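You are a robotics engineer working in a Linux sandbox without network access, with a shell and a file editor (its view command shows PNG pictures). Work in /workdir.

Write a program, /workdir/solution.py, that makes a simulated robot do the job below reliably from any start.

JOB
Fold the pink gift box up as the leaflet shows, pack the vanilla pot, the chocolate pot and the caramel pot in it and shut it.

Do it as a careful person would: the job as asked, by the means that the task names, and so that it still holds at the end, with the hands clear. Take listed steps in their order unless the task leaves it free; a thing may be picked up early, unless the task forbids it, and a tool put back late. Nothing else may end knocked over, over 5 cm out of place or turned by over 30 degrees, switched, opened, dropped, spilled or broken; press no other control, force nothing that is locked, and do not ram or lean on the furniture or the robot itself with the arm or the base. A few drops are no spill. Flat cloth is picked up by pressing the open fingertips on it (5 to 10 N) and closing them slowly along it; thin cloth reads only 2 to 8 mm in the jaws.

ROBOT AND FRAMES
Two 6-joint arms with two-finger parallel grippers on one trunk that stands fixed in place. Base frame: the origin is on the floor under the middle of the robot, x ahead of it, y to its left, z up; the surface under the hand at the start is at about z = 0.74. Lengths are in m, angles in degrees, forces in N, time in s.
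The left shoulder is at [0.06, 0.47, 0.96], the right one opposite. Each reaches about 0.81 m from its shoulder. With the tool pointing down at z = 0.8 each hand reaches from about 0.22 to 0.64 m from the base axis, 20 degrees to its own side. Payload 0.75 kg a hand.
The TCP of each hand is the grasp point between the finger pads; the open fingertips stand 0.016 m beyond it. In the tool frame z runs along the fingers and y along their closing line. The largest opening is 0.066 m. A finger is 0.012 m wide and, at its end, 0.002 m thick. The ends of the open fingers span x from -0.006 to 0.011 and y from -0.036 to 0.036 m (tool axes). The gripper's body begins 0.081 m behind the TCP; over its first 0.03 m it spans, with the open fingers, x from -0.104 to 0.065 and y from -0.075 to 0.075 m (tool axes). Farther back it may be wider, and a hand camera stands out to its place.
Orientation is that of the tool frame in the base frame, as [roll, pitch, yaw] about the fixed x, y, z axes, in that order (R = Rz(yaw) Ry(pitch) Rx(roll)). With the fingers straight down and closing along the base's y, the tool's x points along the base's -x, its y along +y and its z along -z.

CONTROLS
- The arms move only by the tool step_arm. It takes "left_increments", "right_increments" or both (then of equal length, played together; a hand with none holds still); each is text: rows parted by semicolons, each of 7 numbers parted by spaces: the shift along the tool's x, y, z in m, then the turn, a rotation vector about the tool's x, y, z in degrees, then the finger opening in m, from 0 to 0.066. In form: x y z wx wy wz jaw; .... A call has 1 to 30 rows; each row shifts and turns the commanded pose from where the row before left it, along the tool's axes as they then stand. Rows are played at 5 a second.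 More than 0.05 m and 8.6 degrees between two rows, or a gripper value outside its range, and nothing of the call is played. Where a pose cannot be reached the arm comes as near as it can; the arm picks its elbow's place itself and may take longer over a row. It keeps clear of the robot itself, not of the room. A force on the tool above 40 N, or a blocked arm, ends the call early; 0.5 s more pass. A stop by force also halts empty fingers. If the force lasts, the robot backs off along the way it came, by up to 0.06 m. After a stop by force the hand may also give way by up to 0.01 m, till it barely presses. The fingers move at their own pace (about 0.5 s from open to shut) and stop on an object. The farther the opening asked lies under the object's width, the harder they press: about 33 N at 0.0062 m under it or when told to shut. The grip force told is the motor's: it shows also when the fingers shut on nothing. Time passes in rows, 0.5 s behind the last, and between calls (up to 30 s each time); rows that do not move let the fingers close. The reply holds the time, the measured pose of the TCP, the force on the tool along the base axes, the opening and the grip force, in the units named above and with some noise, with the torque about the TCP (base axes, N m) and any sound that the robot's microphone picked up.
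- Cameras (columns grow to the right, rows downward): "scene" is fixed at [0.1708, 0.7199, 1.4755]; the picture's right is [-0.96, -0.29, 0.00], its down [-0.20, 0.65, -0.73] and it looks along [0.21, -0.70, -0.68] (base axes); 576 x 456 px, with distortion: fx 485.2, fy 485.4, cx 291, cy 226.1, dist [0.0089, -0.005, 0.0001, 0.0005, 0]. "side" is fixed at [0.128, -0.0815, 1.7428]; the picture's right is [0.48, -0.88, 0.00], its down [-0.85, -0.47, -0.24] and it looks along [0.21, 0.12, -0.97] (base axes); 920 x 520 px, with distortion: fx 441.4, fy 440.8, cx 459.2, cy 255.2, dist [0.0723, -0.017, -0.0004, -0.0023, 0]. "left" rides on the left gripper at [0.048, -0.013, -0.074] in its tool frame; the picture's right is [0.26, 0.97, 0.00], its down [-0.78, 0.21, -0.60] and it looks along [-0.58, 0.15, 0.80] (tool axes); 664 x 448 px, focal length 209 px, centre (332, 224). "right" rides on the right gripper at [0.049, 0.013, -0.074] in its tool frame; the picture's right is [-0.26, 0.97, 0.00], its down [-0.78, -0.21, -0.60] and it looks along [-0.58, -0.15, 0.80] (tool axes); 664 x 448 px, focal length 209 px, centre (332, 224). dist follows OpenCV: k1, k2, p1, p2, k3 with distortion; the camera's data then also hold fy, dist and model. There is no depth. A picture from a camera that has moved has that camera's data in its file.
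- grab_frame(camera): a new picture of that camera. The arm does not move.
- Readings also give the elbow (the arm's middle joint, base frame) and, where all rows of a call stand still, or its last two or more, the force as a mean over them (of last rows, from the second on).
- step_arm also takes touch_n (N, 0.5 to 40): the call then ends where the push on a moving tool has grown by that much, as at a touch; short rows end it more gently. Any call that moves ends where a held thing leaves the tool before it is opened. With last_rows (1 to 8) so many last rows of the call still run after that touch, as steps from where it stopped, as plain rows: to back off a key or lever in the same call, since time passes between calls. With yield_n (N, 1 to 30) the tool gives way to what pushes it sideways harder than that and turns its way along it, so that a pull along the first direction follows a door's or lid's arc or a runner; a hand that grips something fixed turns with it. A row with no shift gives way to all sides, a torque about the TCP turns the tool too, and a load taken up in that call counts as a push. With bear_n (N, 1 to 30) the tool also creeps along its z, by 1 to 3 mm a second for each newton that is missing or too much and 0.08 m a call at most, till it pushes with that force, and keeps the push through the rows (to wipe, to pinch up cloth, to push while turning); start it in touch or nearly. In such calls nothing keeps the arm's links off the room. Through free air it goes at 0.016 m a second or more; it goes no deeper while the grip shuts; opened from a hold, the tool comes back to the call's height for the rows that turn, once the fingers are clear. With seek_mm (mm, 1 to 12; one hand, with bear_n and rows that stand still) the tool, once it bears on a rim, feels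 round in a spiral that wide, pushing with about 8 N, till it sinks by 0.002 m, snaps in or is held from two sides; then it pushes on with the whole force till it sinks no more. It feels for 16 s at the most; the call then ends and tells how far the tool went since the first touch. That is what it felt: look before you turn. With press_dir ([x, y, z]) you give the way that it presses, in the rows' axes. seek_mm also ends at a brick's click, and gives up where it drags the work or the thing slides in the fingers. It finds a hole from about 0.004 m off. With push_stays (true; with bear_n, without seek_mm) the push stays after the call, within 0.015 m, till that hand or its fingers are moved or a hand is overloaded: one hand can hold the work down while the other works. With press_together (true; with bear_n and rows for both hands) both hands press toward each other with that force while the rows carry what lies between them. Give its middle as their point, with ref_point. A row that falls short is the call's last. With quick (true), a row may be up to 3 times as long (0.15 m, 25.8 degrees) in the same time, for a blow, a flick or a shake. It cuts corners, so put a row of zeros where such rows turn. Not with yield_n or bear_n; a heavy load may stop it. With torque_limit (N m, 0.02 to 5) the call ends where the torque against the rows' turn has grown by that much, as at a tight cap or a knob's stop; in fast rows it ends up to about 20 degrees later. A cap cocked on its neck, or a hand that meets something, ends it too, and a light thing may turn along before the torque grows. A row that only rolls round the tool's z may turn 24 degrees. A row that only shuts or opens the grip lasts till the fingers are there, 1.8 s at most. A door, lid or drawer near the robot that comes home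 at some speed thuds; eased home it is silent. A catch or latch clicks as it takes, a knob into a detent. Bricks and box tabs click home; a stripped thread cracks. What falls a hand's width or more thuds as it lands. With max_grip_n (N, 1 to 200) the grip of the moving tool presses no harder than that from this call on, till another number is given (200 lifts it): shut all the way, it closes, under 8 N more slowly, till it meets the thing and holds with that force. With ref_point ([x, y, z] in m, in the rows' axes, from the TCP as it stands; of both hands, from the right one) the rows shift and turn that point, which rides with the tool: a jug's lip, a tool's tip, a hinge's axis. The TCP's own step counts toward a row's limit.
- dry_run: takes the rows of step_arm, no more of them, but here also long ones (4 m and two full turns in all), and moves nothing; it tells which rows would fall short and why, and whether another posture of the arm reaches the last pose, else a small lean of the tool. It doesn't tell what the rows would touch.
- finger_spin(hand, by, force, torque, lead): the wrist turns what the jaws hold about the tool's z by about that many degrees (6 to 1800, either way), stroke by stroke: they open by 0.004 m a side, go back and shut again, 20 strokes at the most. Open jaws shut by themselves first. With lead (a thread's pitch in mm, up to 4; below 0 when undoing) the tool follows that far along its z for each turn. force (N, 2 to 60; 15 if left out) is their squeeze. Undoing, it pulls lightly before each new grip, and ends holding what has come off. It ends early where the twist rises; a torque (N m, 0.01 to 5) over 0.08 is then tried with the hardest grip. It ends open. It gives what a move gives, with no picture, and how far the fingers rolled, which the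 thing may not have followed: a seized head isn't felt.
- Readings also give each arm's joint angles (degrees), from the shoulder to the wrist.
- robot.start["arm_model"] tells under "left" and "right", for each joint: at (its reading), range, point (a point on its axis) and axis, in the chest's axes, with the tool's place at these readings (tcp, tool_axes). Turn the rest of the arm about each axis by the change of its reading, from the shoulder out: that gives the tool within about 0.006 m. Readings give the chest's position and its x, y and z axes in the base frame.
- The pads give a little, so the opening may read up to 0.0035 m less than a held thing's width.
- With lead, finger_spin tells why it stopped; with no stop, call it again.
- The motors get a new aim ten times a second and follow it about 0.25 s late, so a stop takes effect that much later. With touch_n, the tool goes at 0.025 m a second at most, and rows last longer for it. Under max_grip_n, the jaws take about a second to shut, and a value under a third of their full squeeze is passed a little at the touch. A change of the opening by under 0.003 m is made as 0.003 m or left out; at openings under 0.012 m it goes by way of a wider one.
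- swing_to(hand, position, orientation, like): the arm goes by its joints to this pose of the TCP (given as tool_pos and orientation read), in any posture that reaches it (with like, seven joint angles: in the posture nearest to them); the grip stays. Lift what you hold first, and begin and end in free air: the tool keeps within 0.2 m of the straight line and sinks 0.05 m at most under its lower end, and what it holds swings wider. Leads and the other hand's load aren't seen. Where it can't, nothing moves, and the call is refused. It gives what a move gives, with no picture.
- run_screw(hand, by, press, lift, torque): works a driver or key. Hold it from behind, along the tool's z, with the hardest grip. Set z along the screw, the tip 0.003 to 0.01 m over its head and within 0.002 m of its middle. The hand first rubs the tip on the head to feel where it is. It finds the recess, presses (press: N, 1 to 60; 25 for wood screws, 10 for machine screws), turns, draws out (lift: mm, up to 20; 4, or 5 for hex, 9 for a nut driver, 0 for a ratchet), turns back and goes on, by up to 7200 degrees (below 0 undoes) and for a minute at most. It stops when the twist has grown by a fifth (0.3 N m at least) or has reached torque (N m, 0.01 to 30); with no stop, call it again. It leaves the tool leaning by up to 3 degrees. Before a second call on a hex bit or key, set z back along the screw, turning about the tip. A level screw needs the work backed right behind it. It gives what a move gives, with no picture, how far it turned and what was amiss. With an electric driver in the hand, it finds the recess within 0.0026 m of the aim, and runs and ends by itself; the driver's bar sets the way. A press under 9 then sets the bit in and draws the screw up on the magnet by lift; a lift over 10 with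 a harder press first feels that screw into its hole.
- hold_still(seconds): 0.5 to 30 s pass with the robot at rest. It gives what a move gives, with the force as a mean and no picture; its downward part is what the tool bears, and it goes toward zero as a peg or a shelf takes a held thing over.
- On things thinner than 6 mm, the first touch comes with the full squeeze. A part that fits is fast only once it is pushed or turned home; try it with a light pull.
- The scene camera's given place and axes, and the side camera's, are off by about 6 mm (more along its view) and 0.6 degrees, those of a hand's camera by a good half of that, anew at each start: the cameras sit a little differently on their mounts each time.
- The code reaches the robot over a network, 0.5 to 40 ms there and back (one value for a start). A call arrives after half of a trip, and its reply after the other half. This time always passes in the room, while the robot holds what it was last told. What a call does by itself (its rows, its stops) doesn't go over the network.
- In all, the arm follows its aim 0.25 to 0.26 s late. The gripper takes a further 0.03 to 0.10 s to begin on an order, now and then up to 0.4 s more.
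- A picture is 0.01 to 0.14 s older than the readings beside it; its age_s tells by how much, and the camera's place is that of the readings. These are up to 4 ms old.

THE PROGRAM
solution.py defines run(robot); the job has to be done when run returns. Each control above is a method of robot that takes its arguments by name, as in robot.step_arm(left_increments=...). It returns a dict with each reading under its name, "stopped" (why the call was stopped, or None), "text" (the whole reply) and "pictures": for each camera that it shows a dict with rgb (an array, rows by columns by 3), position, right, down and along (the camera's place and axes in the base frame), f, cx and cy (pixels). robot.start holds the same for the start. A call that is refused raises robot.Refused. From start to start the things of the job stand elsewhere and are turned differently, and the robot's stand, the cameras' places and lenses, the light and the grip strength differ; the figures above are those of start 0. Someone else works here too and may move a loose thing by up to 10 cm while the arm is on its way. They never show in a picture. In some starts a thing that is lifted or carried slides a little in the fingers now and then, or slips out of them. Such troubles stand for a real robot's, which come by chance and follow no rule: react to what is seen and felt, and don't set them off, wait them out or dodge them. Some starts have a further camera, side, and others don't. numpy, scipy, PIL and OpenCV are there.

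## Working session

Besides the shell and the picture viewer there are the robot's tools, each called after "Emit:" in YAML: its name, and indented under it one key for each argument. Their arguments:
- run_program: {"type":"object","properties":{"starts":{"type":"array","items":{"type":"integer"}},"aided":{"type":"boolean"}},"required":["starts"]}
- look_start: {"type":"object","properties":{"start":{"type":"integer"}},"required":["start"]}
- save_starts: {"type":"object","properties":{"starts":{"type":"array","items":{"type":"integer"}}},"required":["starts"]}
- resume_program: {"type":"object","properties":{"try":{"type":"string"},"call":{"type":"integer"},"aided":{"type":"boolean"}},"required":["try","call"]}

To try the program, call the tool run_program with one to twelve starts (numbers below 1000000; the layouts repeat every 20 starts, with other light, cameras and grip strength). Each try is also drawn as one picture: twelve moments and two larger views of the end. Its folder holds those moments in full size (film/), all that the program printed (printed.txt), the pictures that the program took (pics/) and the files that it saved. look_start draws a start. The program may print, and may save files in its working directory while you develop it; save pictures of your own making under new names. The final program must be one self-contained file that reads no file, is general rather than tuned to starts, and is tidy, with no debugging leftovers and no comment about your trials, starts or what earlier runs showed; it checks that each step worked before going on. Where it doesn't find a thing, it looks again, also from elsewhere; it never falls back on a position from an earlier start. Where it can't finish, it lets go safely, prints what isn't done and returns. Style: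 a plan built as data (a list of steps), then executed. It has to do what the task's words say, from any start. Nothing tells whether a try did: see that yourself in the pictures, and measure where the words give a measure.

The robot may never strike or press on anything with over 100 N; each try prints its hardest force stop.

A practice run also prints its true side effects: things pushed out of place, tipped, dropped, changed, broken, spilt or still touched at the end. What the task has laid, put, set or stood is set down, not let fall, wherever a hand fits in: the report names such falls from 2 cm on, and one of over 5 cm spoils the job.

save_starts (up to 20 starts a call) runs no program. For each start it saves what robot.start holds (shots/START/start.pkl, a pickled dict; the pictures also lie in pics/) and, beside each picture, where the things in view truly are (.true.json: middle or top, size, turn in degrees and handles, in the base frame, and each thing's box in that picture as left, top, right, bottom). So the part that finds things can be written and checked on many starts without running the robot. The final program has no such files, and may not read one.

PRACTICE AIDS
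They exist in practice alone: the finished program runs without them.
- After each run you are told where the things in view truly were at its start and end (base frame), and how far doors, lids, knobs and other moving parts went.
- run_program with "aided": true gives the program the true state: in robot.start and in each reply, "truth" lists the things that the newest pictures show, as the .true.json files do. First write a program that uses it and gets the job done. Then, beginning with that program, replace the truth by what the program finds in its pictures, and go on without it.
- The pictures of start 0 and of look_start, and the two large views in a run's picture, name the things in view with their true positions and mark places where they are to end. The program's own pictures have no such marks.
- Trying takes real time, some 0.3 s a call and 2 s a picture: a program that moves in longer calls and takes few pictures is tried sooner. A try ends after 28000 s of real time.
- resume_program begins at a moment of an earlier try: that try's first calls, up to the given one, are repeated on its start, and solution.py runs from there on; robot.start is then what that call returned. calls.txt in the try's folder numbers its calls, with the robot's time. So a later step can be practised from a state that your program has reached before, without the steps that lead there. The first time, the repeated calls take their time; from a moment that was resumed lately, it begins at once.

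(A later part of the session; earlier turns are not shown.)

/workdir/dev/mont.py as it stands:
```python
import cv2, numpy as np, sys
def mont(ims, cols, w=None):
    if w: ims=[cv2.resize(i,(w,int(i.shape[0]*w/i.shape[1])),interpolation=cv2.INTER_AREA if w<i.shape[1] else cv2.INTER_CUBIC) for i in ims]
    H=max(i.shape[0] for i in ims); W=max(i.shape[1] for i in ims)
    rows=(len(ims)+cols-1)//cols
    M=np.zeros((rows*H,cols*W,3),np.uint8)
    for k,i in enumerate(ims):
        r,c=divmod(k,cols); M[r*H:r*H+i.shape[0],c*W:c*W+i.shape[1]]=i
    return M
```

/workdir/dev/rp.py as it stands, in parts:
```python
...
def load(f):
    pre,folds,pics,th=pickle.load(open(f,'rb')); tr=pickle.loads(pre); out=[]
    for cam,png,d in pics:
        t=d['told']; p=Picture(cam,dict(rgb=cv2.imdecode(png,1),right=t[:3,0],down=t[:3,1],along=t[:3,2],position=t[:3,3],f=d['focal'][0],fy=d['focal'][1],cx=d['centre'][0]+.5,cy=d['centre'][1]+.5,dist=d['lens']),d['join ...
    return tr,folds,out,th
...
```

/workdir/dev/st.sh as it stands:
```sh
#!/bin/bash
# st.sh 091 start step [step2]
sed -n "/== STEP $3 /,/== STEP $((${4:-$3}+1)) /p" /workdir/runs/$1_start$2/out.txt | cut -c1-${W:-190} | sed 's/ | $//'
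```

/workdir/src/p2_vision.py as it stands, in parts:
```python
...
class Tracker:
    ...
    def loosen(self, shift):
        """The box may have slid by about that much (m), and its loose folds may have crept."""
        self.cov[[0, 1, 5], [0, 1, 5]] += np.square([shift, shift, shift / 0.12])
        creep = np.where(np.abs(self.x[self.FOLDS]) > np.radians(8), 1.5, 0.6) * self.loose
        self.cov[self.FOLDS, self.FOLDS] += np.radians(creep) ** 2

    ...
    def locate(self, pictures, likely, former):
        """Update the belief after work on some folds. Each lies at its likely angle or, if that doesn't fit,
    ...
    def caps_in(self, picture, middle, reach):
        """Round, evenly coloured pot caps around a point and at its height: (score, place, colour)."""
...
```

```bash
cd /workdir; cat src/p6_ends.py src/p7_pots.py
```

```text
from p5_skills import *


# ---------------------------------------------------------------- the end walls
# These moves lie in a plane across the end: places are (outward from the box's middle, up), in mm.

def slope(angle):
    return np.array([cos(angle), sin(angle)])


def end_aim(hand, tip, width, lean, push=0):
    """The outer fingertip at a place, the other a width inward of it, the hand leaning outward."""
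    side = SIDE[hand]
    forward = np.interp(lean, [0, 28, 44], [-13, -2, 0]) if hand == LEFT else np.interp(lean, [0, 20, 44], [-18, -8, 2])
    out, up = np.array(tip) - width / 2 * slope(-lean)
    axes = turn(side * np.radians(lean) * V) @ tool_axes(0, 0, forward)
    return Aim(np.array([side * out, -8 if hand == LEFT else 0, up]), axes, width, push)


def ridge(outer, top):
    """Where the top strip meets the inner wall, for these angles of outer wall and strip."""
    return np.array([105.8, 0.75]) + 55.9 * slope(outer) + 5 * slope(outer + top)


def clamp_end(job, hand, push=12):
    """Grip a locked end wall low down, which presses it home and holds the box."""
    def aim(height, jaw):
        return end_aim(hand, (103.3, height), 0, 0).opened(jaw)

    if job.engaged[hand] != "end":
        job.approach(hand, aim(95, 66))
        job.engaged[hand] = "end"
        job.glide(hand, aim(70, 30), aim(20, 30))
        job.go(hand, aim(8, 30), aim(5, 12), aim(3, 12).pushing(min(push, 4)))
        job.go(hand, *[aim(3, 0).pushing(min(push, 6))] * 3, aim(2, 0).pushing(push), max_grip_n=200)


def hold_for_end(job, hand):
    """The other hand holds the box: by the back ear while no end is locked, then by the locked end."""
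    if hand == LEFT:
        clamp_end(job, RIGHT)
    elif job.engaged[LEFT] != "ear":
        stand_wall(job, "back")


def raise_end(job, hand):
    """Scoop the inner wall up, pinch it and pull the outer wall up by it."""
    def scoop(angle):
        return end_aim(hand, ridge(np.interp(angle, [25, 63], [0, 4]), 5) + 54.3 * slope(angle) - 17 * slope(63), 30, 27)

    def pull(outer):
        inner = np.interp(outer, [4, 40, 80], [63, 75, 90])
        return end_aim(hand, ridge(outer, 5) + 39 * slope(inner), 0, 90 - inner)

    hold_for_end(job, hand)
    start = end_aim(hand, (230, 7), 30, 27)
    job.approach(hand, start.moved(w=100).opened(66))
    job.glide(hand, start.moved(w=15))
    job.settle(hand, start)
    job.engaged[hand] = "pinch"
    job.go(hand, *[scoop(angle) for angle in ramp(22, 63, 4)],
           *[end_aim(hand, ridge(4, 5) + 39 * slope(63), width, 27) for width in (20, 10, 1)],
           pull(4), pull(4), pull(4), max_grip_n=200)
    if not 0.4 < job.width(hand) < 4:
        raise Trouble(f"the {hand} hand missed the inner wall")
    job.go(hand, *[pull(angle) for angle in ramp(4, 80, 4)])
    if hand == RIGHT:
        job.slide_box(PACKING_PLACE, press=2)
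        job.go(LEFT, job.here(LEFT).pushing(14))
    job.wait(SET_SECONDS)
    job.go(hand, *[pull(angle) for angle in ramp(80, 48, 6)], pull(48).opened(40))
    job.withdraw(hand, 40)
    job.inspect(hand, **{hand + " outer": 42, hand + " inner": 25})


def roll_over(job, hand):
    """Push the outer wall upright and the inner wall over and down, then squeeze the two together."""
    def by_inner_tip(out, up, width, lean):
        return end_aim(hand, (out, up) + width * slope(-lean), width, lean)

    if job.angle(hand + " inner") < 50:
        legs = [[(195, 72, 0, 25)], [(170, 74, 0, 25), (150, 84, 0, 27), (130, 90, 0, 30)],
                [(112, 91, 20, 36), (96, 87, 45, 44)], [(83, 77, 54, 44), (74, 66, 46, 34)]]
    else:
        legs = [[(122, 78, 60, 44)], [(92, 82, 60, 44), (71, 77, 54, 40)]]
    job.travel(hand, by_inner_tip(*legs[0][0]).moved(w=50))
    job.engaged[hand] = "push"
    for leg in legs + [[(69, 55, 41, 20), (69, 44, 39, 8)]]:
        job.glide(hand, *[by_inner_tip(*place) for place in leg], step=6, swing=4)
    job.glide(hand, *[end_aim(hand, (107.5, 38), width, 0) for width in (32, 26, 20, 15, 10)])
    job.go(hand, *[end_aim(hand, (106.8, 38), 6, 0).opened(0)] * 6, max_grip_n=200)
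    if not 4 < job.width(hand) < 8:
        raise Trouble("the double wall is not between the fingers")


def press_strip(job, hand):
    """The inner finger keeps the inner wall over its slot while the outer one swings up on the ridge and presses it down."""
    out, clicks = SIDE[hand] * U, job.clicks

    def aim(swing, width, height, share=1, reach=0):
        body = unit(W - share * 0.29 * out - (0.3 + share * 0.17) * V)
        across = out * cos(swing + reach) + V * sin(swing + reach)
        span = width * unit(across * body[2] - W * (across @ body))
        inner = (100.8 + reach - 4.8 * sin(swing)) * out - 15 * sin(swing) * V + height * W
        return Aim(inner + span / 2, axes_from(body, SIDE[hand] * np.cross(span, body)), width, 4 * out)

    job.go(hand, aim(0, 6, 38, 0).opened(0))
    job.go(hand, *[aim(swing, np.interp(swing, [0, 55], [10, 58]), np.interp(swing, [30, 70], [38, 42]), min(swing / 25, 1))
                   for swing in ramp(0, 84, 4)], aim(84, 58, 42))
    job.go(hand, aim(84, 58, 36), aim(84, 58, 35).pushing(3 * out - 6 * W), step=2)
    for reach in (2, 4, 0):
        if job.clicks == clicks:
            job.go(hand, *[aim(84, 58, 34, reach=reach).pushing(2 * out - 8 * W)] * 4)
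            job.bear_down(hand, aim(84, 58, 33, reach=reach), 34)
    job.go(hand, aim(84, 58, 34).pushing(0), aim(84, 58, 42, reach=-4).pushing(0), job.here(hand).moved(w=25).pushing(0))


def lock_end(job, hand):
    """Roll the inner wall over and press the strip down till the tab clicks into the floor."""
    rests = {LEFT: Aim((-140, 0, 1.5), tool_axes(0, -12, 3), 0, 12), RIGHT: Aim((104, 0, 57.5), tool_axes(-90, 18, -5), 0, 12)}
    tracker, clicks = job.tracker, job.clicks
    hold_for_end(job, hand)
    if hand == RIGHT:
        job.go(LEFT, job.here(LEFT).pushing(6))
    try:
        roll_over(job, hand)
        for name, angle in (("outer", 89), ("top", 50), ("inner", 130)):
            tracker.expect(f"{hand} {name}", angle, 2)
        job.hold_floor(OTHER[hand], rests[OTHER[hand]])
        press_strip(job, hand)
    finally:
        for name, angle in (("outer", 52), ("top", 40), ("inner", 72)):
            tracker.expect(f"{hand} {name}", angle, 6)
    if job.clicks == clicks:
        raise Trouble("the tab has not clicked")
    for name, angle in (("outer", 89.5), ("top", 92), ("inner", 88), ("front ear", 90), ("back ear", 90)):
        tracker.lock(f"{hand} {name}", angle)
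    for name in ("front", "back"):
        tracker.lock(name, 89.5)
    job.inspect(hand)


def slide_to_pots(job):
    """Take the box by both ends to where the right hand reaches all of its floor, unless it stands there."""
    if off_place(job, PACKING_PLACE, 16 * MM, 5):
        for hand in HANDS:
            clamp_end(job, hand, push=2)
        job.slide_box(PACKING_PLACE, press=2)
        for hand in HANDS:
            job.withdraw(hand, 100)
        job.inspect(RIGHT)
        if off_place(job, PACKING_PLACE, 20 * MM, 7):
            raise Trouble("the box has not come along")
from p6_ends import *


# ---------------------------------------------------------------- the pots

POTS = ("vanilla", "chocolate", "caramel")
CAP_HEIGHTS = TABLE_Z + POT_HEIGHT + np.array([BOARD_HEIGHT, 0])


def caps_outside(job, picture, middle, reach):
    """Pot caps on the board or the table, best first; what only looks round on the card is left out."""
    tracker, caps = job.tracker, []
    eye, poses = tracker.eye(picture)[:3, 3], tracker.poses()
    found = [cap for z in CAP_HEIGHTS for cap in tracker.caps_in(picture, np.r_[middle[:2], z], reach)]
    for score, place, colour in sorted(found, key=lambda cap: -cap[0] - 0.15 * (cap[1][2] == CAP_HEIGHTS[0])):
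        on_card = np.isfinite(ray_hits(poses, eye, place[None])).any()
        if score > 0.55 and not on_card and all(norm(place - other) > 35 * MM for _, other, _ in caps):
            caps.append((score, place, colour))
    return caps


def find_pots(job):
    """Find the three pots and tell them apart by their caps: vanilla is palest, chocolate darkest."""
    for shift in (None, (0, 0, 70), (-30, 70, 40), (60, 20, 70), (-60, 0, 100)):
        if shift:
            job.travel(RIGHT, job.parking(RIGHT).moved(*shift))
        caps = caps_outside(job, job.look(RIGHT), np.array([0.4, -0.17]), 0.2)[:3]
        if len(caps) == 3:
            caps.sort(key=lambda cap: cap[2][0] - cap[2][1])
            job.tracker.pots = {name: cap[1] for name, cap in zip(("chocolate", "caramel", "vanilla"), caps)}
            return
    raise Trouble("not all three pots are in sight")


def sight_pot(job, name):
    """Look at a loose pot again. The others keep the caps that are still at their places; it gets the nearest left."""
    pots = job.tracker.pots
    places = [place for _, place, _ in caps_outside(job, job.look(RIGHT), pots[name], 0.13)]
    missing = []
    for pot in [name] + [other for other in POTS if other != name and other not in job.packed]:
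        near = [i for i, place in enumerate(places) if norm(place - pots[pot]) < 20 * MM]
        if near:
            pots[pot] = places.pop(near[0])
        else:
            missing.append(pot)
    for pot in list(missing):
        if places:
            pots[pot] = places.pop(int(np.argmin([norm(place - pots[pot]) for place in places])))
            missing.remove(pot)
    return name not in missing


def cap_near(job, picture, place, reach):
    """The best cap close to a place, at about its height; None if there is none."""
    found = [cap for rise in (-9, -6, -3, 0, 3, 6) for cap in job.tracker.caps_in(picture, place + rise * MM * W, reach)]
    best = max(found, key=lambda cap: cap[0], default=None)
    return best[1] if best and best[0] > 0.55 else None


def pot_aim(cap, axes):
    return Aim(cap - 9 * W + 8 * axes[:, 2], axes)


def best_grasp(job, name, lean):
    """The grasp, turned about the pot's axis, that the arm reaches and that leaves most room for the fingers."""
    tracker, chain = job.tracker, job.chains[RIGHT]
    cap = job.aim_at(frame(tracker.pots[name])).point
    points = np.vstack([tracker.faces()] + [place + POT_SKIN for pot, place in tracker.pots.items() if pot != name])

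    def cost(spin):
        tool = job.spot(pot_aim(cap, turn(np.radians(spin) * W) @ tool_axes(90, lean))).pose @ inv(TIP)
        hover = frame(45 * MM * W) @ tool
        joints, miss = job.joints_for(RIGHT, hover @ TIP, chain.posture(hover))
        room = min(clearance(pose, 66 * MM, points) for pose in (tool, hover)) / MM
        return abs(spin) / 20 - min(room, 12) + 5 * miss / MM + max(20 - np.degrees(joints[4]), 0) / 2

    return pot_aim(cap, turn(np.radians(min(range(-90, 91, 15), key=cost)) * W) @ tool_axes(90, lean))


def pick_pot(job, name, lean):
    """Hover over the pot till two looks agree on its place, then grip and lift it."""
    pots, height = job.tracker.pots, 70
    for _ in range(8):
        job.travel(RIGHT, best_grasp(job, name, lean).moved(w=height).opened(66))
        before = pots[name]
        if not sight_pot(job, name):
            height = min(height + 50, 170)
        elif height == 35 and norm((pots[name] - before)[:2]) < 3 * MM:
            break
        else:
            height = 35
    else:
        raise Trouble(f"the {name} pot is not in sight")
    grasp = pot_aim(job.aim_at(frame(pots[name])).point, job.here(RIGHT).axes)
    job.engaged[RIGHT] = "pot"
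    job.glide(RIGHT, grasp.moved(w=25))
    job.settle(RIGHT, grasp, step=10)
    if job.gap_to(RIGHT, grasp) > 4:
        raise Trouble(f"the fingers don't get down beside the {name} pot")
    job.go(RIGHT, *[grasp.opened(jaw) for jaw in (58, 30, 30, 30, 30, 30)], max_grip_n=25)
    if not 44 < job.width(RIGHT) < 52:
        raise Trouble(f"the {name} pot is not between the fingers")
    job.go(RIGHT, grasp.moved(w=8), grasp.moved(w=72), step=12)
    return grasp.moved(w=72)


def pack_pot(job, name, u, lean):
    """Carry a pot in over the right end wall and set it down on the floor."""
    pots = job.tracker.pots
    job.park(LEFT)
    lifted = pick_pot(job, name, lean)
    axes, goal = tool_axes(90, lean), np.array([u, 1, (CARD + POT_HEIGHT) / MM])
    above = pot_aim(goal, axes).moved(w=75)
    job.glide(RIGHT, Aim((max(lifted.point[0], 190), above.point[1], above.point[2]), axes), above)
    pots[name] = job.spot(Aim(job.here(RIGHT).point + goal - pot_aim(goal, axes).point, axes)).pose[:3, 3]
    cap = cap_near(job, job.look(RIGHT), pots[name], 8 * MM)
    if job.width(RIGHT) < 44:
        raise Trouble(f"the {name} pot has left the fingers")
    held = job.here(RIGHT).point - job.aim_at(frame(pots[name] if cap is None else cap)).point
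    down = Aim(goal + held, axes)
    job.settle(RIGHT, down.moved(w=50))
    job.glide(RIGHT, down.moved(w=10))
    job.go(RIGHT, down, down.moved(w=-2).pushing(3), step=3)
    job.go(RIGHT, *[job.here(RIGHT).opened(56)] * 4)
    job.go(RIGHT, down.moved(w=30), down.moved(w=85), step=12)
    job.engaged[RIGHT] = None
    pots[name] = job.spot(Aim(goal, axes)).pose[:3, 3]
    cap = cap_near(job, job.look(RIGHT), pots[name], 12 * MM)
    if cap is None:
        raise Trouble(f"the {name} pot is not seen standing in the box")
    pots[name] = cap
    job.packed.append(name)
```

```bash
cd /workdir; cat src/p8_lid.py src/p9_plan.py
```

```text
from p7_pots import *


# ---------------------------------------------------------------- the lid

def lid_frame(angle):
    """The lid's hinge, the way along the lid from it, and its inner side."""
    return np.array([0, 51, 56.55]), W * cos(angle) - V * sin(angle), -W * sin(angle) - V * cos(angle)


def wing_frame(hand, lid, angle):
    """A point on a wing's hinge, the way out along the wing, and its outer side."""
    foot, along, inner = lid_frame(lid)
    out = SIDE[hand] * U
    return foot + 97.5 * out + 67 * along, out * cos(angle) + inner * sin(angle), out * sin(angle) - inner * cos(angle)


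def fold_wings(job):
    """Pinch both wings and fold first one, then the other well past square."""
    def aim(hand, lid, angle):
        point, out, _ = wing_frame(hand, lid, angle)
        return Aim(point + 29 * out, axes_from(cos(35) * lid_frame(lid)[1] + sin(35) * out, out), 0)

    def present(hand):
        return aim(hand, job.angle("lid"), job.angle(hand + " wing"))

    for hand in HANDS:
        job.approach(hand, present(hand).back(60).opened(66))
    job.engaged = dict.fromkeys(HANDS, "pinch")
    for length in (30, 0, 0):
        job.both({hand: [present(hand).back(length).opened(40)] for hand in HANDS}, free=True)
    job.pinch(HANDS, present)
    state = job.angle("lid"), job.angle("left wing"), job.angle("right wing")
    for goal in ((-17, 55, 55), (-12, 115, 55), (-12, 55, 55), (-12, 55, 115), (-17, 68, 68)):
        job.both({hand: [aim(hand, angles[0], angles[1 + i]) for angles in ramp(state, goal, 5)]
                  for i, hand in enumerate(HANDS)})
        state = goal
        if max(goal) > 90:
            job.wait(6)
    job.both({hand: [aim(hand, -17, 68).opened(jaw).back(length) for jaw, length in ((10, 0), (30, 0), (30, 60), (66, 70))]
              for hand in HANDS})
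    job.engaged = dict.fromkeys(HANDS)
    job.look(*HANDS, folds={"lid": -24, "left wing": 68, "right wing": 68})


def fold_tuck(job):
    """Pinch the tuck flap and fold it well past square, leaning the lid back to keep within the wrist's range."""
    def aim(lid, angle):
        foot, along, _ = lid_frame(lid)
        out = lid_frame(lid + angle)[1]
        return Aim(foot + 99.2 * along - 50 * U + 39 * out, axes_from(out - U, U), 0)

    job.park(RIGHT)
    job.approach(LEFT, aim(job.angle("lid"), job.angle("tuck")).back(60).opened(66))
    lid, start = job.angle("lid"), job.angle("tuck")
    job.engaged[LEFT] = "pinch"
    job.settle(LEFT, aim(lid, start).back(30).opened(40), aim(lid, start).opened(40))
    job.pinch([LEFT], lambda _: aim(lid, start))
    job.go(LEFT, *[aim(np.interp(angle, [0, 45, 112], [lid, lid - 10, -70]), angle) for angle in ramp(start, 112, 5)])
    job.wait(6)
    job.go(LEFT, *[aim(*both) for both in ramp((-70, 112), (-33, 65), 5)])
    job.withdraw(LEFT, 55)
    job.tracker.loosen(3 * MM)
    job.inspect(LEFT, lid=-33, tuck=64)


def behind_lid(lid, twist):
    """The left hand with one fingertip behind the lid; with less twist the other one comes in on the wing."""
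    foot, along, inner = lid_frame(lid)
    axes = tool_axes(90 - twist, -35, 6)
    return Aim(foot + 60 * along - 2.5 * inner - 82 * U - 21 * jaw_line(axes, V), axes, 42)


def enter_wings(job, end=50):
    """Swing the lid forward with both wings pressed in, till they are inside the end walls. The left hand stays."""
    def on_wing(lid, angle, gap=0):
        point, out, outer = wing_frame(RIGHT, lid, angle)
        return Aim(point + 34 * out + (3 + gap) * outer, tool_axes(0, 36, 8), 0)

    job.park(RIGHT)
    upright = behind_lid(0, 65)
    job.approach(LEFT, upright.moved(-50, 110, 45).opened(66))
    job.glide(LEFT, upright.moved(0, 110, -6))
    job.engaged[LEFT] = "lid"
    job.glide(LEFT, upright.moved(0, 30, -6), behind_lid(5, 65), step=8)
    job.tracker.expect("lid", 0, 5)
    job.approach(RIGHT, on_wing(5, 68, 20).back(50).opened(66))
    job.engaged[RIGHT] = "push"
    job.glide(RIGHT, on_wing(5, 68, 10))
    state = 5, 65, 60
    for goal in ((8, 25, 100), (20, 25, 100), (35, 25, 100), (end, 42, 85)):
        states = ramp(state, goal, 4)
        job.both({LEFT: [behind_lid(lid, twist) for lid, twist, _ in states],
                  RIGHT: [on_wing(lid, wing) for lid, _, wing in states]}, free=True)
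        state = goal
    job.go(RIGHT, on_wing(end, 85, 20), on_wing(end, 85, 40).moved(w=70).opened(66))
    job.engaged[RIGHT] = None
    job.look(RIGHT, "scene", folds={"lid": end - 6, "left wing": 88, "right wing": 88})


def enter_tuck(job, end=72):
    """Squeeze lid and tuck flap together between the fingertips, and lower them till the flap is inside the front wall."""
    def aim(lid, angle):
        foot, along, inner = lid_frame(lid)
        _, out, under = lid_frame(lid + angle)
        corner = foot + 99.2 * along + 22 * U
        on_lid, on_flap = corner - 36 * along - 0.75 * inner, corner + 27 * out - 0.75 * under
        return Aim((on_lid + on_flap) / 2, axes_from(cos(10) * np.cross(U, unit(on_lid - on_flap)) + sin(10) * U, U),
                   norm(on_lid - on_flap))

    def by_lid_finger(lid, jaw):
        foot, along, inner = lid_frame(lid)
        axes = tool_axes(90, 10, np.interp(lid, [69, 90], [-22, -12]))
        return Aim(foot + 22 * U + 63 * along - 0.75 * inner - jaw / 2 * jaw_line(axes, V), axes, jaw)

    if job.engaged[LEFT] != "lid":
        enter_wings(job)
    job.approach(RIGHT, aim(50, job.angle("tuck")).back(60).opened(66))
    start = job.angle("tuck")
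    job.glide(RIGHT, aim(50, start).back(15).opened(66))
    job.engaged[RIGHT] = "lid"
    job.glide(RIGHT, aim(50, start).opened(66), aim(50, start))
    job.park(LEFT)
    state = 50, start
    for goal in ((50, 85), (50, 102), (50, 119), (56, 119), (64, 117), (end, 113), (end, 113)):
        job.glide(RIGHT, *[aim(*both) for both in ramp(state, goal, 4)])
        state = goal
    job.glide(RIGHT, by_lid_finger(end, 50), by_lid_finger(end, 66))
    job.glide(RIGHT, *[by_lid_finger(lid, 66) for lid in ramp(end, 82, 3)])
    job.inspect(RIGHT, lid=78, tuck=99)


def press_lid(job):
    """Press the lid's front edge down flush with the walls."""
    aim = Aim(np.array([15, -36, 58]), tool_axes(90, 10, -3), 0)
    job.travel(RIGHT, aim.moved(w=50))
    job.engaged[RIGHT] = "push"
    job.go(RIGHT, aim.moved(w=12), aim.moved(w=2).pushing(1), step=4)
    job.go(RIGHT, aim.pushing(3), *[aim.moved(w=-1).pushing(5)] * 10, step=2)
    job.withdraw(RIGHT, 80)
    for hand in HANDS:
        job.park(hand)
    job.wait(SET_SECONDS)
    job.look(*HANDS, "scene", folds={"lid": 90, "tuck": 90})
from p8_lid import *


# ---------------------------------------------------------------- the plan

# least: the angles that these folds must be seen to keep before the step counts as done.
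Step = namedtuple("Step", "text action arguments least tries", defaults=((), {}, 3))
FOLDING_ACTIONS = (pry, fold_front, raise_back, crease_back, fold_ear, stand_wall)

PLAN = [
    Step("find the blank", find_blank),
    Step("find the pots", find_pots),
    Step("slide the blank between the hands", drag_blank),
    Step("start the front wall", pry, ("front", (-40, -106.8), -V, 38, 12), {"front": 11}, 8),
    Step("raise the front wall", fold_front, (), {"front": 72}),
    Step("start the left wing", pry, ("left wing", (-146.8, 169), -U, 28, 6), {"left wing": 11}, 8),
    Step("start the left end", pry, ("left inner", (-221, 22), -U, 42, 6), {"left inner": 14}, 8),
    Step("start the right end", pry, ("right inner", (221, -22), U, 42, 6), {"right inner": 14}, 8),
    Step("lift the back wall", raise_back, (), {"back": 30}),
    Step("raise the back wall", crease_back, (), {"back": 64}),
    *[Step(f"fold in the {hand} {wall} ear", fold_ear, (hand, wall), {f"{hand} {wall} ear": 72})
      for hand in HANDS for wall in ("back", "front")],
    Step("stand the front wall upright", stand_wall, ("front",), {"front": 81}),
    Step("raise the right end wall", raise_end, (RIGHT,), {"right outer": 28}),
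    Step("lock the right end wall", lock_end, (RIGHT,), {"right outer": 85}),
    Step("raise the left end wall", raise_end, (LEFT,), {"left outer": 28}),
    Step("lock the left end wall", lock_end, (LEFT,), {"left outer": 85}),
    Step("slide the box to the pots", slide_to_pots),
    Step("pack the vanilla pot", pack_pot, ("vanilla", -51, 28)),
    Step("pack the chocolate pot", pack_pot, ("chocolate", 3, 18)),
    Step("pack the caramel pot", pack_pot, ("caramel", 57, 8)),
    Step("fold the lid's wings", fold_wings, (), {"left wing": 52, "right wing": 52}),
    Step("fold the tuck flap", fold_tuck, (), {"tuck": 48}),
    Step("put the wings inside the end walls", enter_wings, (), {"lid": 33, "left wing": 80, "right wing": 80}),
    Step("put the tuck flap inside the front wall", enter_tuck, (), {"lid": 66, "tuck": 88}),
    Step("press the lid shut", press_lid, (), {"lid": 87}),
]


def let_go(job):
    """Take both hands off the box, whatever they were doing."""
    for hand in HANDS:
        for action in (job.withdraw, job.park):
            try:
                action(hand)
            except Trouble as trouble:
                print(f"  while letting go: {trouble}")


def carry_out(job, step):
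    """Try a step till it is seen to have worked; False if it never is."""
    for _ in range(step.tries):
        try:
            if step.action in FOLDING_ACTIONS and off_place(job, FOLDING_PLACE, 22 * MM, 9):
                drag_blank(job)
            step.action(job, *step.arguments)
        except Trouble as trouble:
            print(f"  {step.text}: {trouble}")
            let_go(job)
            job.tracker.loosen(5 * MM)
            job.look(*HANDS, "scene", folds={name: job.angle(name) for name in {*step.least, *job.tracker.bent_folds()}})
            continue
        short = [name for name, least in step.least.items() if job.angle(name) < least]
        if not short:
            return True
        print(f"  {step.text}: not folded far enough: {', '.join(short)}")
    return False


def run(robot):
    job = Worker(robot)
    for number, step in enumerate(PLAN):
        if not carry_out(job, step):
            let_go(job)
            print("Not done:", "; ".join(left.text for left in PLAN[number:]))
            return
        print("Done:", step.text)
```

```bash
cd /workdir; W=170 dev/st.sh 094 9 18 | head -50; cat runs/094_start9/calls.txt | sed -n 255,262p | cut -c1-200
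```

```text
== STEP 18 lock the left end wall @ 275 31:46
276 roll_over:86 l -195,-8,122 e1.6,-4.2,-0.9 j0.0/26
277 roll_over:89 l -195,-8,72 e1.4,1.0,2.4 j0.0/26
278 roll_over:89 l -130,-8,90 e-0.1,-0.6,-1.2 j0.0/26 | li=29 lo=65 lt=3
279 roll_over:89 l -112,-8,71 e1.8,0.3,1.4 j45.2/0 | lbe=89 li=45 lo=78 lt=9
280 roll_over:89 l -93,-8,53 e0.2,0.2,0.4 j46.4/1 | lfe=89 li=72 lo=87 lt=13
281 roll_over:89 l -88,-8,41 e0.0,1.3,2.1 j38.4/1 | li=104 lo=90 lt=10
282 TEXT ['stopped in row 6 (left hand): the held thing left the tool; the commanded pose is now the measured one']
284 roll_over:90 l -102,-8,38 e0.9,4.0,0.3 j10.4/1 | li=131 lt=35
>>   lock the left end wall: stopped in row 6 (left hand): the held thing left the tool; the commanded pose is now the measured one
285 let_go:45 l -102,-21,106 e1.2,-2.0,0.2 j26.4/0 | lfe=87 li=74 lo=51 lt=18
286 let_go:45 l -329,-42,160 e1.2,-2.0,-0.9 j66.0/0 | L=-41
287 let_go:45 r 103,-22,69 e0.4,-0.6,-0.4 j21.2/0 | rt=95
288 let_go:45 r 211,-28,180 e2.2,-0.4,2.0 j65.6/0
291 look carry_out:61 l 68/83 r 138/164 s 49/49 err 1,-1,-0.5 L -40(-41) lfe 88(87) lbe 91(87) lo 49(51) lt 35!!(18) li 59!!(74) lw 15(17)
292 clamp_end:31 r 103,-0,95 e-0.3,-0.3,-1.7 j65.6/0
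293 look clamp_end:31 r 111/117 err 0,-1,-0.4
294 clamp_end:33 r 103,-0,20 e2.2,-0.2,0.3 j29.6/0
295 clamp_end:34 r 103,-0,3 e2.5,-1.7,-0.4 j11.2/0 F3,-2,10 | box 343,58,741 -91 t0
296 clamp_end:35 r 103,-0,2 e1.6,-1.1,0.8 j5.2/33 F10,-5,24 | box 343,60,741 -91 t0 ri=86
297 roll_over:86 l -144,-8,107 e2.5,1.8,0.4 j60.0/0
298 roll_over:89 l -144,-8,57 e0.1,1.3,0.8 j60.0/0
299 roll_over:89 l -92,-8,60 e-3.1,-1.6,-2.3 j54.0/0 | lo=75
300 roll_over:89 l -88,-8,41 e-0.7,-0.4,1.2 j38.4/0 | lfe=89 li=97 lo=86 lt=23
301 roll_over:90 l -102,-8,38 e2.1,2.4,1.0 j8.8/6 | box 345,61,741 -91 t0 li=133 lo=90 lt=34
302 roll_over:91 l -104,-8,38 e1.2,1.0,0.7 j4.8/33 | li=128 lt=51
303 lock_end:129 r 103,-22,69 e-1.7,-0.7,-1.4 j21.2/0 | box 344,64,741 -91 t0 ri=83
304 lock_end:129 r 104,-0,157 e-2.2,-1.3,-1.2 j0.0/25
305 lock_end:129 r 104,-0,71 e0.4,0.8,-1.8 j0.0/25
306 lock_end:129 r 104,-0,58 e0.7,-1.9,-2.0 j0.0/25 F2,-3,17 | lt=53
307 press_strip:107 l -104,0,38 e-2.5,-1.8,0.4 j4.8/33 F2,-5,10 | box 347,65,741 -92 t0 li=126
308 press_strip:108 l -99,11,55 e-3.2,0.1,-0.8 j56.8/0 F-1,-2,1 | box 345,66,743 -91 t1
309 press_strip:110 l -99,11,48 e-4.0,-0.5,-1.3 j57.2/2 F4,2,7 | box 345,66,741 -91 t0
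310 press_strip:113 l -100,11,47 e-2.8,-0.9,-1.5 j57.6/3 F4,2,10 | li=108 lt=73
311 TEXT ['heard: click']
311 press_strip:114 l -100,11,46 e-2.3,-0.5,-1.8 j57.2/2 F-0,-0,15 | li=91 lt=89
312 press_strip:115 l -102,11,69 e-0.6,0.1,-0.5 j56.8/0
313 lock_end:140 l -84,-18,130 e-0.3,-1.6,-0.4 j65.6/0
315 look lock_end:140 l 117/150 s 177/182 err 0,-1,-0.9 lt 92(88) rt 92(96) ri 88(83)
== STEP 19 slide the box to the pots @ 315 35:18
255 581.5 s grab_frame
256 581.5 s grab_frame
257 586.2 s step_arm
258 586.2 s grab_frame
259 587.8 s step_arm
260 589.0 s step_arm
261 590.5 s step_arm
262 592.7 s step_arm
```

```bash
cd /workdir; W=200 dev/st.sh 094 19 21 22 | head -90
```

```text
== STEP 21 pack the chocolate pot @ 316 35:11
317 pick_pot:84 r 222,69,107 e-1.7,-0.1,1.7 j66.0/0
318 look sight_pot:38 r 207/218 err -5,-1,0.2 ri 88(84)
319 pick_pot:84 r 221,70,72 e0.5,1.4,0.9 j66.0/0
320 look sight_pot:38 r 203/217 err -5,-1,0.3 ri 88(84)
321 pick_pot:96 r 221,70,62 e-0.4,0.4,0.0 j66.0/0
322 pick_pot:97 r 221,70,37 e-0.3,0.2,-0.4 j66.0/0
323 pick_pot:100 r 221,70,37 e0.0,-0.5,-0.7 j48.1/22
324 pick_pot:103 r 221,70,109 e-0.4,-0.4,-1.6 j48.1/22 | cho 389,-161,843 t0
325 pack_pot:114 r 1,1,103 e-1.7,-2.0,-2.0 j48.1/22 | cho 332,65,837 t0
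326 look pack_pot:116 r 38/38 err -5,-1,0.2 ri 88(84)
327 pack_pot:121 r 1,1,78 e-2.1,-1.1,0.9 j48.1/22 | cho 334,66,814 t0
328 pack_pot:121 r 1,1,78 e-0.4,-0.2,-0.2 j48.1/22
329 pack_pot:122 r 1,1,38 e-0.2,0.2,3.3 j48.1/22 | cho 335,64,776 t0
330 pack_pot:123 r 1,1,26 e-1.4,-0.5,2.1 j48.1/22 F-0,-0,11 | cho 334,65,763 t0
331 pack_pot:124 r -1,0,28 e-2.9,0.9,3.2 j55.9/0
332 pack_pot:125 r 1,1,113 e-1.3,-0.4,-2.3 j55.9/0
333 look pack_pot:128 r 71/72 err -5,0,0.1 ri 88(84)
pots cho -5,2,-4 car -9,-1,1 van -4,2,-4
== STEP 22 pack the caramel pot @ 333 36:02
334 pick_pot:84 r 189,149,107 e1.4,1.9,0.9 j66.0/0
335 look sight_pot:38 r 208/210 err -4,1,-0.0 ri 88(84)
336 pick_pot:84 r 190,149,157 e-0.3,-0.5,-1.6 j66.0/0
337 look sight_pot:38 r 212/218 err -4,1,-0.2 ri 88(84)
338 pick_pot:84 r 187,152,72 e-2.5,0.2,1.0 j66.0/0
339 look sight_pot:38 r 192/195 err -4,1,-0.1 ri 88(84)
340 pick_pot:84 r 187,152,122 e-2.6,-0.5,-0.1 j66.0/0
341 look sight_pot:38 r 229/236 err -5,2,-0.1 ri 88(84)
342 pick_pot:84 r 188,153,172 e-0.9,0.5,1.7 j66.0/0
343 look sight_pot:38 r 199/210 err -4,1,-0.1 ri 88(84)
344 pick_pot:84 r 187,152,72 e0.7,2.0,1.6 j66.0/0
345 look sight_pot:38 r 193/197 err -4,1,-0.0 ri 88(84)
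346 pick_pot:84 r 187,152,122 e0.3,-1.4,-0.5 j66.0/0
347 look sight_pot:38 r 231/236 err -4,2,-0.1 ri 88(84)
348 pick_pot:84 r 188,152,172 e-0.5,1.4,0.2 j66.0/0
349 look sight_pot:38 r 202/211 err -4,1,-0.1 ri 88(84)
>>   pack the caramel pot: the caramel pot is not in sight
350 let_go:45 r 218,-3,181 e-0.1,0.5,0.2 j66.0/0
353 look carry_out:61 l 75/81 r 94/107 s 221/251 err -5,1,0.0 L -44(-42) lw 13(13) ri 88(84)
354 pick_pot:84 r 187,153,107 e-0.0,0.9,2.0 j66.0/0
355 look sight_pot:38 r 192/198 err -4,1,0.0 ri 88(84)
356 pick_pot:84 r 187,153,72 e-0.1,-0.1,0.8 j66.0/0
357 look sight_pot:38 r 193/195 err -4,1,-0.0 ri 88(84)
358 pick_pot:84 r 187,153,122 e0.0,-0.3,-0.8 j66.0/0
359 look sight_pot:38 r 229/237 err -4,2,-0.1 ri 88(84)
360 pick_pot:84 r 188,153,172 e-0.8,-0.1,0.8 j66.0/0
361 look sight_pot:38 r 202/212 err -4,1,-0.0 ri 88(84)
362 pick_pot:84 r 187,153,72 e0.9,0.1,0.7 j66.0/0
363 look sight_pot:38 r 190/195 err -4,2,-0.0 ri 88(84)
364 pick_pot:84 r 187,153,122 e-0.2,0.1,1.5 j66.0/0
365 look sight_pot:38 r 228/238 err -4,2,-0.1 ri 88(84)
366 pick_pot:84 r 188,153,172 e-0.2,-0.4,0.7 j66.0/0
367 look sight_pot:38 r 203/213 err -4,1,-0.1 ri 88(84)
368 pick_pot:84 r 187,152,72 e0.3,0.8,-1.5 j66.0/0
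369 look sight_pot:38 r 187/191 err -4,2,-0.0 ri 88(84)
>>   pack the caramel pot: the caramel pot is not in sight
370 let_go:45 r 218,-4,181 e0.5,1.3,1.3 j66.0/0
373 look carry_out:61 l 74/80 r 95/109 s 221/252 err -5,1,0.0 L -44(-42) lw 12(13) ri 88(84)
374 pick_pot:84 r 187,152,107 e1.3,-0.9,-4.0 j66.0/0
375 look sight_pot:38 r 192/205 err -4,1,0.0 ri 88(84)
376 pick_pot:84 r 188,153,72 e-0.8,-0.5,1.6 j66.0/0
377 look sight_pot:38 r 193/196 err -4,1,-0.1 ri 88(84)
378 pick_pot:84 r 188,153,122 e-0.2,-0.3,1.4 j66.0/0
379 look sight_pot:38 r 232/238 err -4,2,-0.0 ri 88(84)
380 pick_pot:84 r 189,153,172 e-0.4,0.5,-1.5 j66.0/0
381 look sight_pot:38 r 205/214 err -4,1,-0.0 ri 88(84)
382 pick_pot:84 r 187,152,72 e-1.0,-0.6,0.3 j66.0/0
383 look sight_pot:38 r 192/196 err -4,2,-0.1 ri 88(84)
384 pick_pot:84 r 187,152,122 e-0.6,-1.1,-0.3 j66.0/0
385 look sight_pot:38 r 230/236 err -4,2,-0.1 ri 88(84)
386 pick_pot:84 r 188,152,172 e0.5,0.6,2.1 j66.0/0
387 look sight_pot:38 r 199/213 err -4,1,-0.0 ri 88(84)
388 pick_pot:84 r 187,152,72 e-0.7,0.6,-0.6 j66.0/0
389 look sight_pot:38 r 190/193 err -4,2,-0.1 ri 88(84)
>>   pack the caramel pot: the caramel pot is not in sight
390 let_go:45 r 218,-4,181 e0.9,1.6,-2.0 j66.0/0
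393 look carry_out:61 l 74/80 r 92/106 s 220/253 err -4,1,0.0 L -44(-42) lw 12(13) ri 88(84)
pots cho -5,2,-4 car -5,1,1 van -4,2,-4
== FAILED 22 pack the caramel pot
```

```bash
cd /workdir; cat dev/ov.py dev/rp.py; ls runs/094_start19 | head -20; python3 dev/ov.py 094_start19 2 664 335 339 341 343
```

```text
import sys,glob,cv2,os
sys.path.insert(0,'/workdir/dev')
from mont import mont
# ov.py run cols width call...
run=glob.glob('/workdir/runs/'+sys.argv[1]+'*')[0]; ims=[]
for n in sys.argv[4:]:
    for f in sorted(glob.glob(run+'/ov_%03d_*.jpg'%int(n))):
        i=cv2.imread(f); cv2.putText(i,os.path.basename(f)[3:-4],(5,20),0,.6,(0,255,0),2); ims.append(i)
cv2.imwrite('/workdir/dev/t.png',mont(ims,int(sys.argv[2]),int(sys.argv[3])))
"""replay saved looks offline"""
import sys,pickle,glob,time,os
os.environ['OMP_NUM_THREADS']=os.environ['OPENBLAS_NUM_THREADS']='1'
sys.path.insert(0,'/workdir/dev')
from lab import *
def load(f):
    pre,folds,pics,th=pickle.load(open(f,'rb')); tr=pickle.loads(pre); out=[]
    for cam,png,d in pics:
        t=d['told']; p=Picture(cam,dict(rgb=cv2.imdecode(png,1),right=t[:3,0],down=t[:3,1],along=t[:3,2],position=t[:3,3],f=d['focal'][0],fy=d['focal'][1],cx=d['centre'][0]+.5,cy=d['centre'][1]+.5,dist=d['lens']),d['joints'],d['jaws']); out.append(p)
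    return tr,folds,out,th
def line(tr,th,folds):
    txt=[]
    if 'pink gift box' in th: b=th['pink gift box']; txt.append('err %.0f,%.0f,%.1f'%(*((tr.x[:2]-b['centre'][:2])/MM),np.degrees(tr.x[5])-b['yaw']))
    txt+=['%s %.0f%s(%.0f)'%(short(n),tr.angle(n),'!!' if abs(tr.angle(n)-th[n]['now'])>7 else '',th[n]['now']) for n in INDEX if n in th and n!='floor' and (n in (folds or ()) or abs(tr.angle(n)-th[n]['now'])>4)]
    txt+=['%s %.0f(?)'%(short(n),tr.angle(n)) for n in folds or () if n not in th]
    return ' '.join(txt)
calls.txt
film
film.png
look_006.pkl
look_009.pkl
look_012.pkl
look_019.pkl
look_022.pkl
look_027.pkl
look_038.pkl
look_040.pkl
look_051.pkl
look_053.pkl
look_065.pkl
look_067.pkl
look_079.pkl
look_083.pkl
look_095.pkl
look_102.pkl
look_113.pkl
```

View /workdir/dev/t.png

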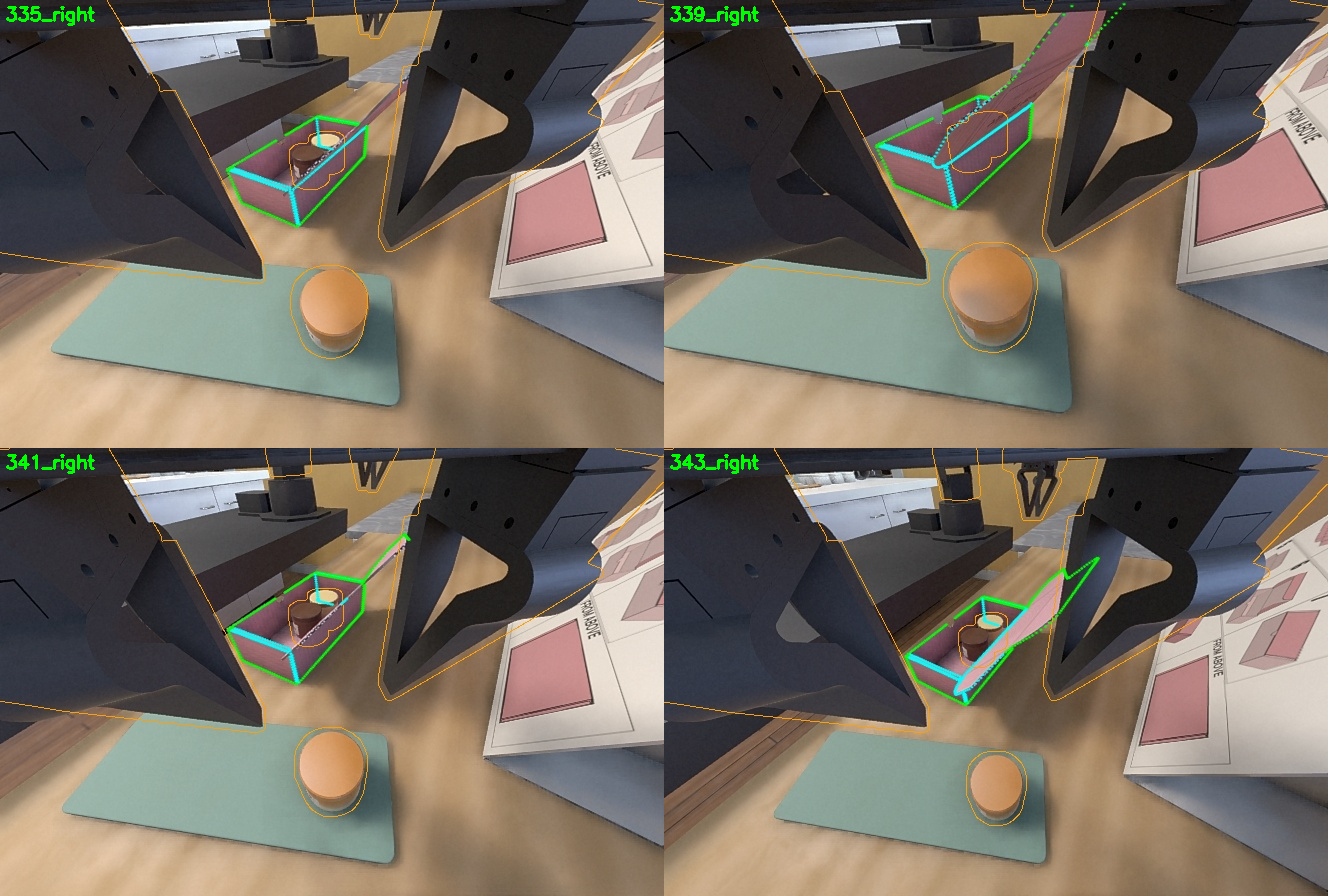

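```bash
cd /workdir; cat > dev/caps1.py <<'E'
from rp import *
for f in sys.argv[1:]:
    tr,folds,pics,th=load(f); tr.loosen(2*MM); tr.locate(pics,{},{})
    p=pics[0]
    for n in POTS:
        if n+' pot' not in th: continue
        c=np.array(th[n+' pot']['centre'])+(0,0,.0215)
        if c[1]>-0.08: continue
        out=[]
        for z in CAP_HEIGHTS:
            out+=[(round(float(s),2),((pl-c)/MM).round().astype(int).tolist()) for s,pl,col in tr.caps_in(p,np.r_[c[:2],z],.13) if s>.4]
        print(f.split('/')[-2][4:],f[-7:-4],n[:3],sorted(out,reverse=True)[:5])
E
cd dev; python3 caps1.py ../runs/094_start19/look_{335,337,339,341,343,345}.pkl
```

```text
start19 335 car [(0.5, [136, 137, 1]), (0.46, [-6, 7, -9]), (0.44, [-5, 1, 1]), (0.43, [141, 135, -9]), (0.43, [135, 13, 1])]
start19 337 car [(0.57, [-7, 4, -9]), (0.56, [-6, 1, 1]), (0.44, [-136, -125, -9]), (0.43, [140, 137, 1]), (0.43, [82, 141, 1])]
start19 339 car [(0.52, [134, 142, 1]), (0.46, [118, 17, -9]), (0.45, [107, 10, 1]), (0.42, [-136, 80, 1]), (0.42, [-143, 86, -9])]
start19 341 car [(0.48, [-6, 1, 1]), (0.48, [-9, 3, -9]), (0.47, [137, 137, 1]), (0.43, [135, 17, 1]), (0.43, [-54, 42, -9])]
start19 343 car [(0.66, [-7, 4, -9]), (0.64, [-6, 1, 1]), (0.46, [85, 135, -9]), (0.45, [81, 135, 1]), (0.44, [-136, -124, -9])]
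start19 345 car [(0.52, [135, 142, 1]), (0.48, [-143, 86, -9]), (0.47, [111, 8, 1]), (0.45, [-8, 9, -9]), (0.45, [-136, 80, 1])]
```

```bash
cd /workdir; nproc; ls runs | tail -40 | tr '\n' ' '; cat > dev/mkcaps.py <<'E'
from rp import *
import re
from multiprocessing import Pool
jobs=[]
for d in sorted(glob.glob('/workdir/runs/09*_start*')):
    if not os.path.exists(d+'/out.txt'): continue
    k=0
    for l in open(d+'/out.txt'):
        m=re.match(r'(\d+) look (find_pots|sight_pot|pack_pot):(\d+)',l)
        if m and os.path.exists(d+'/look_%03d.pkl'%int(m[1])):
            k+=1
            if 'start19' in d and int(m[1])>352: continue
            jobs.append((d+'/look_%03d.pkl'%int(m[1]),m[2]))
def one(j):
    f,kind=j; tr,folds,pics,th=load(f); tr.__dict__.setdefault('loose',BROAD.copy()); tr.loosen(2*MM); tr.locate(pics[:1],{},{})
    pre,folds,raw,th=pickle.load(open(f,'rb'))
    return f,kind,pickle.dumps(tr),raw[0],{n:th[n+' pot'] for n in POTS if n+' pot' in th}
print(len(jobs))
with Pool(4) as P_: out=P_.map(one,jobs)
pickle.dump(out,open('/workdir/dev/capset.pkl','wb'))
E
cd dev; time python3 mkcaps.py
```

```text
2
076_start6 077_start6 078_start6 079_start6 080_start6 081_start6 082_start6 083_start6 084_start6 085_start6 086_start6 087_start6 088_start6 089_start6 090_start0 090_start1 090_start2 090_start6 091_start0 091_start1 091_start2 091_start3 091_start4 091_start5 091_start6 091_start7 092_start0 093_start4 094_start10 094_start11 094_start12 094_start13 094_start14 094_start15 094_start16 094_start17 094_start18 094_start19 094_start8 094_start9 184
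real	0m42.817s
user	1m19.278s
sys	0m3.029s
```

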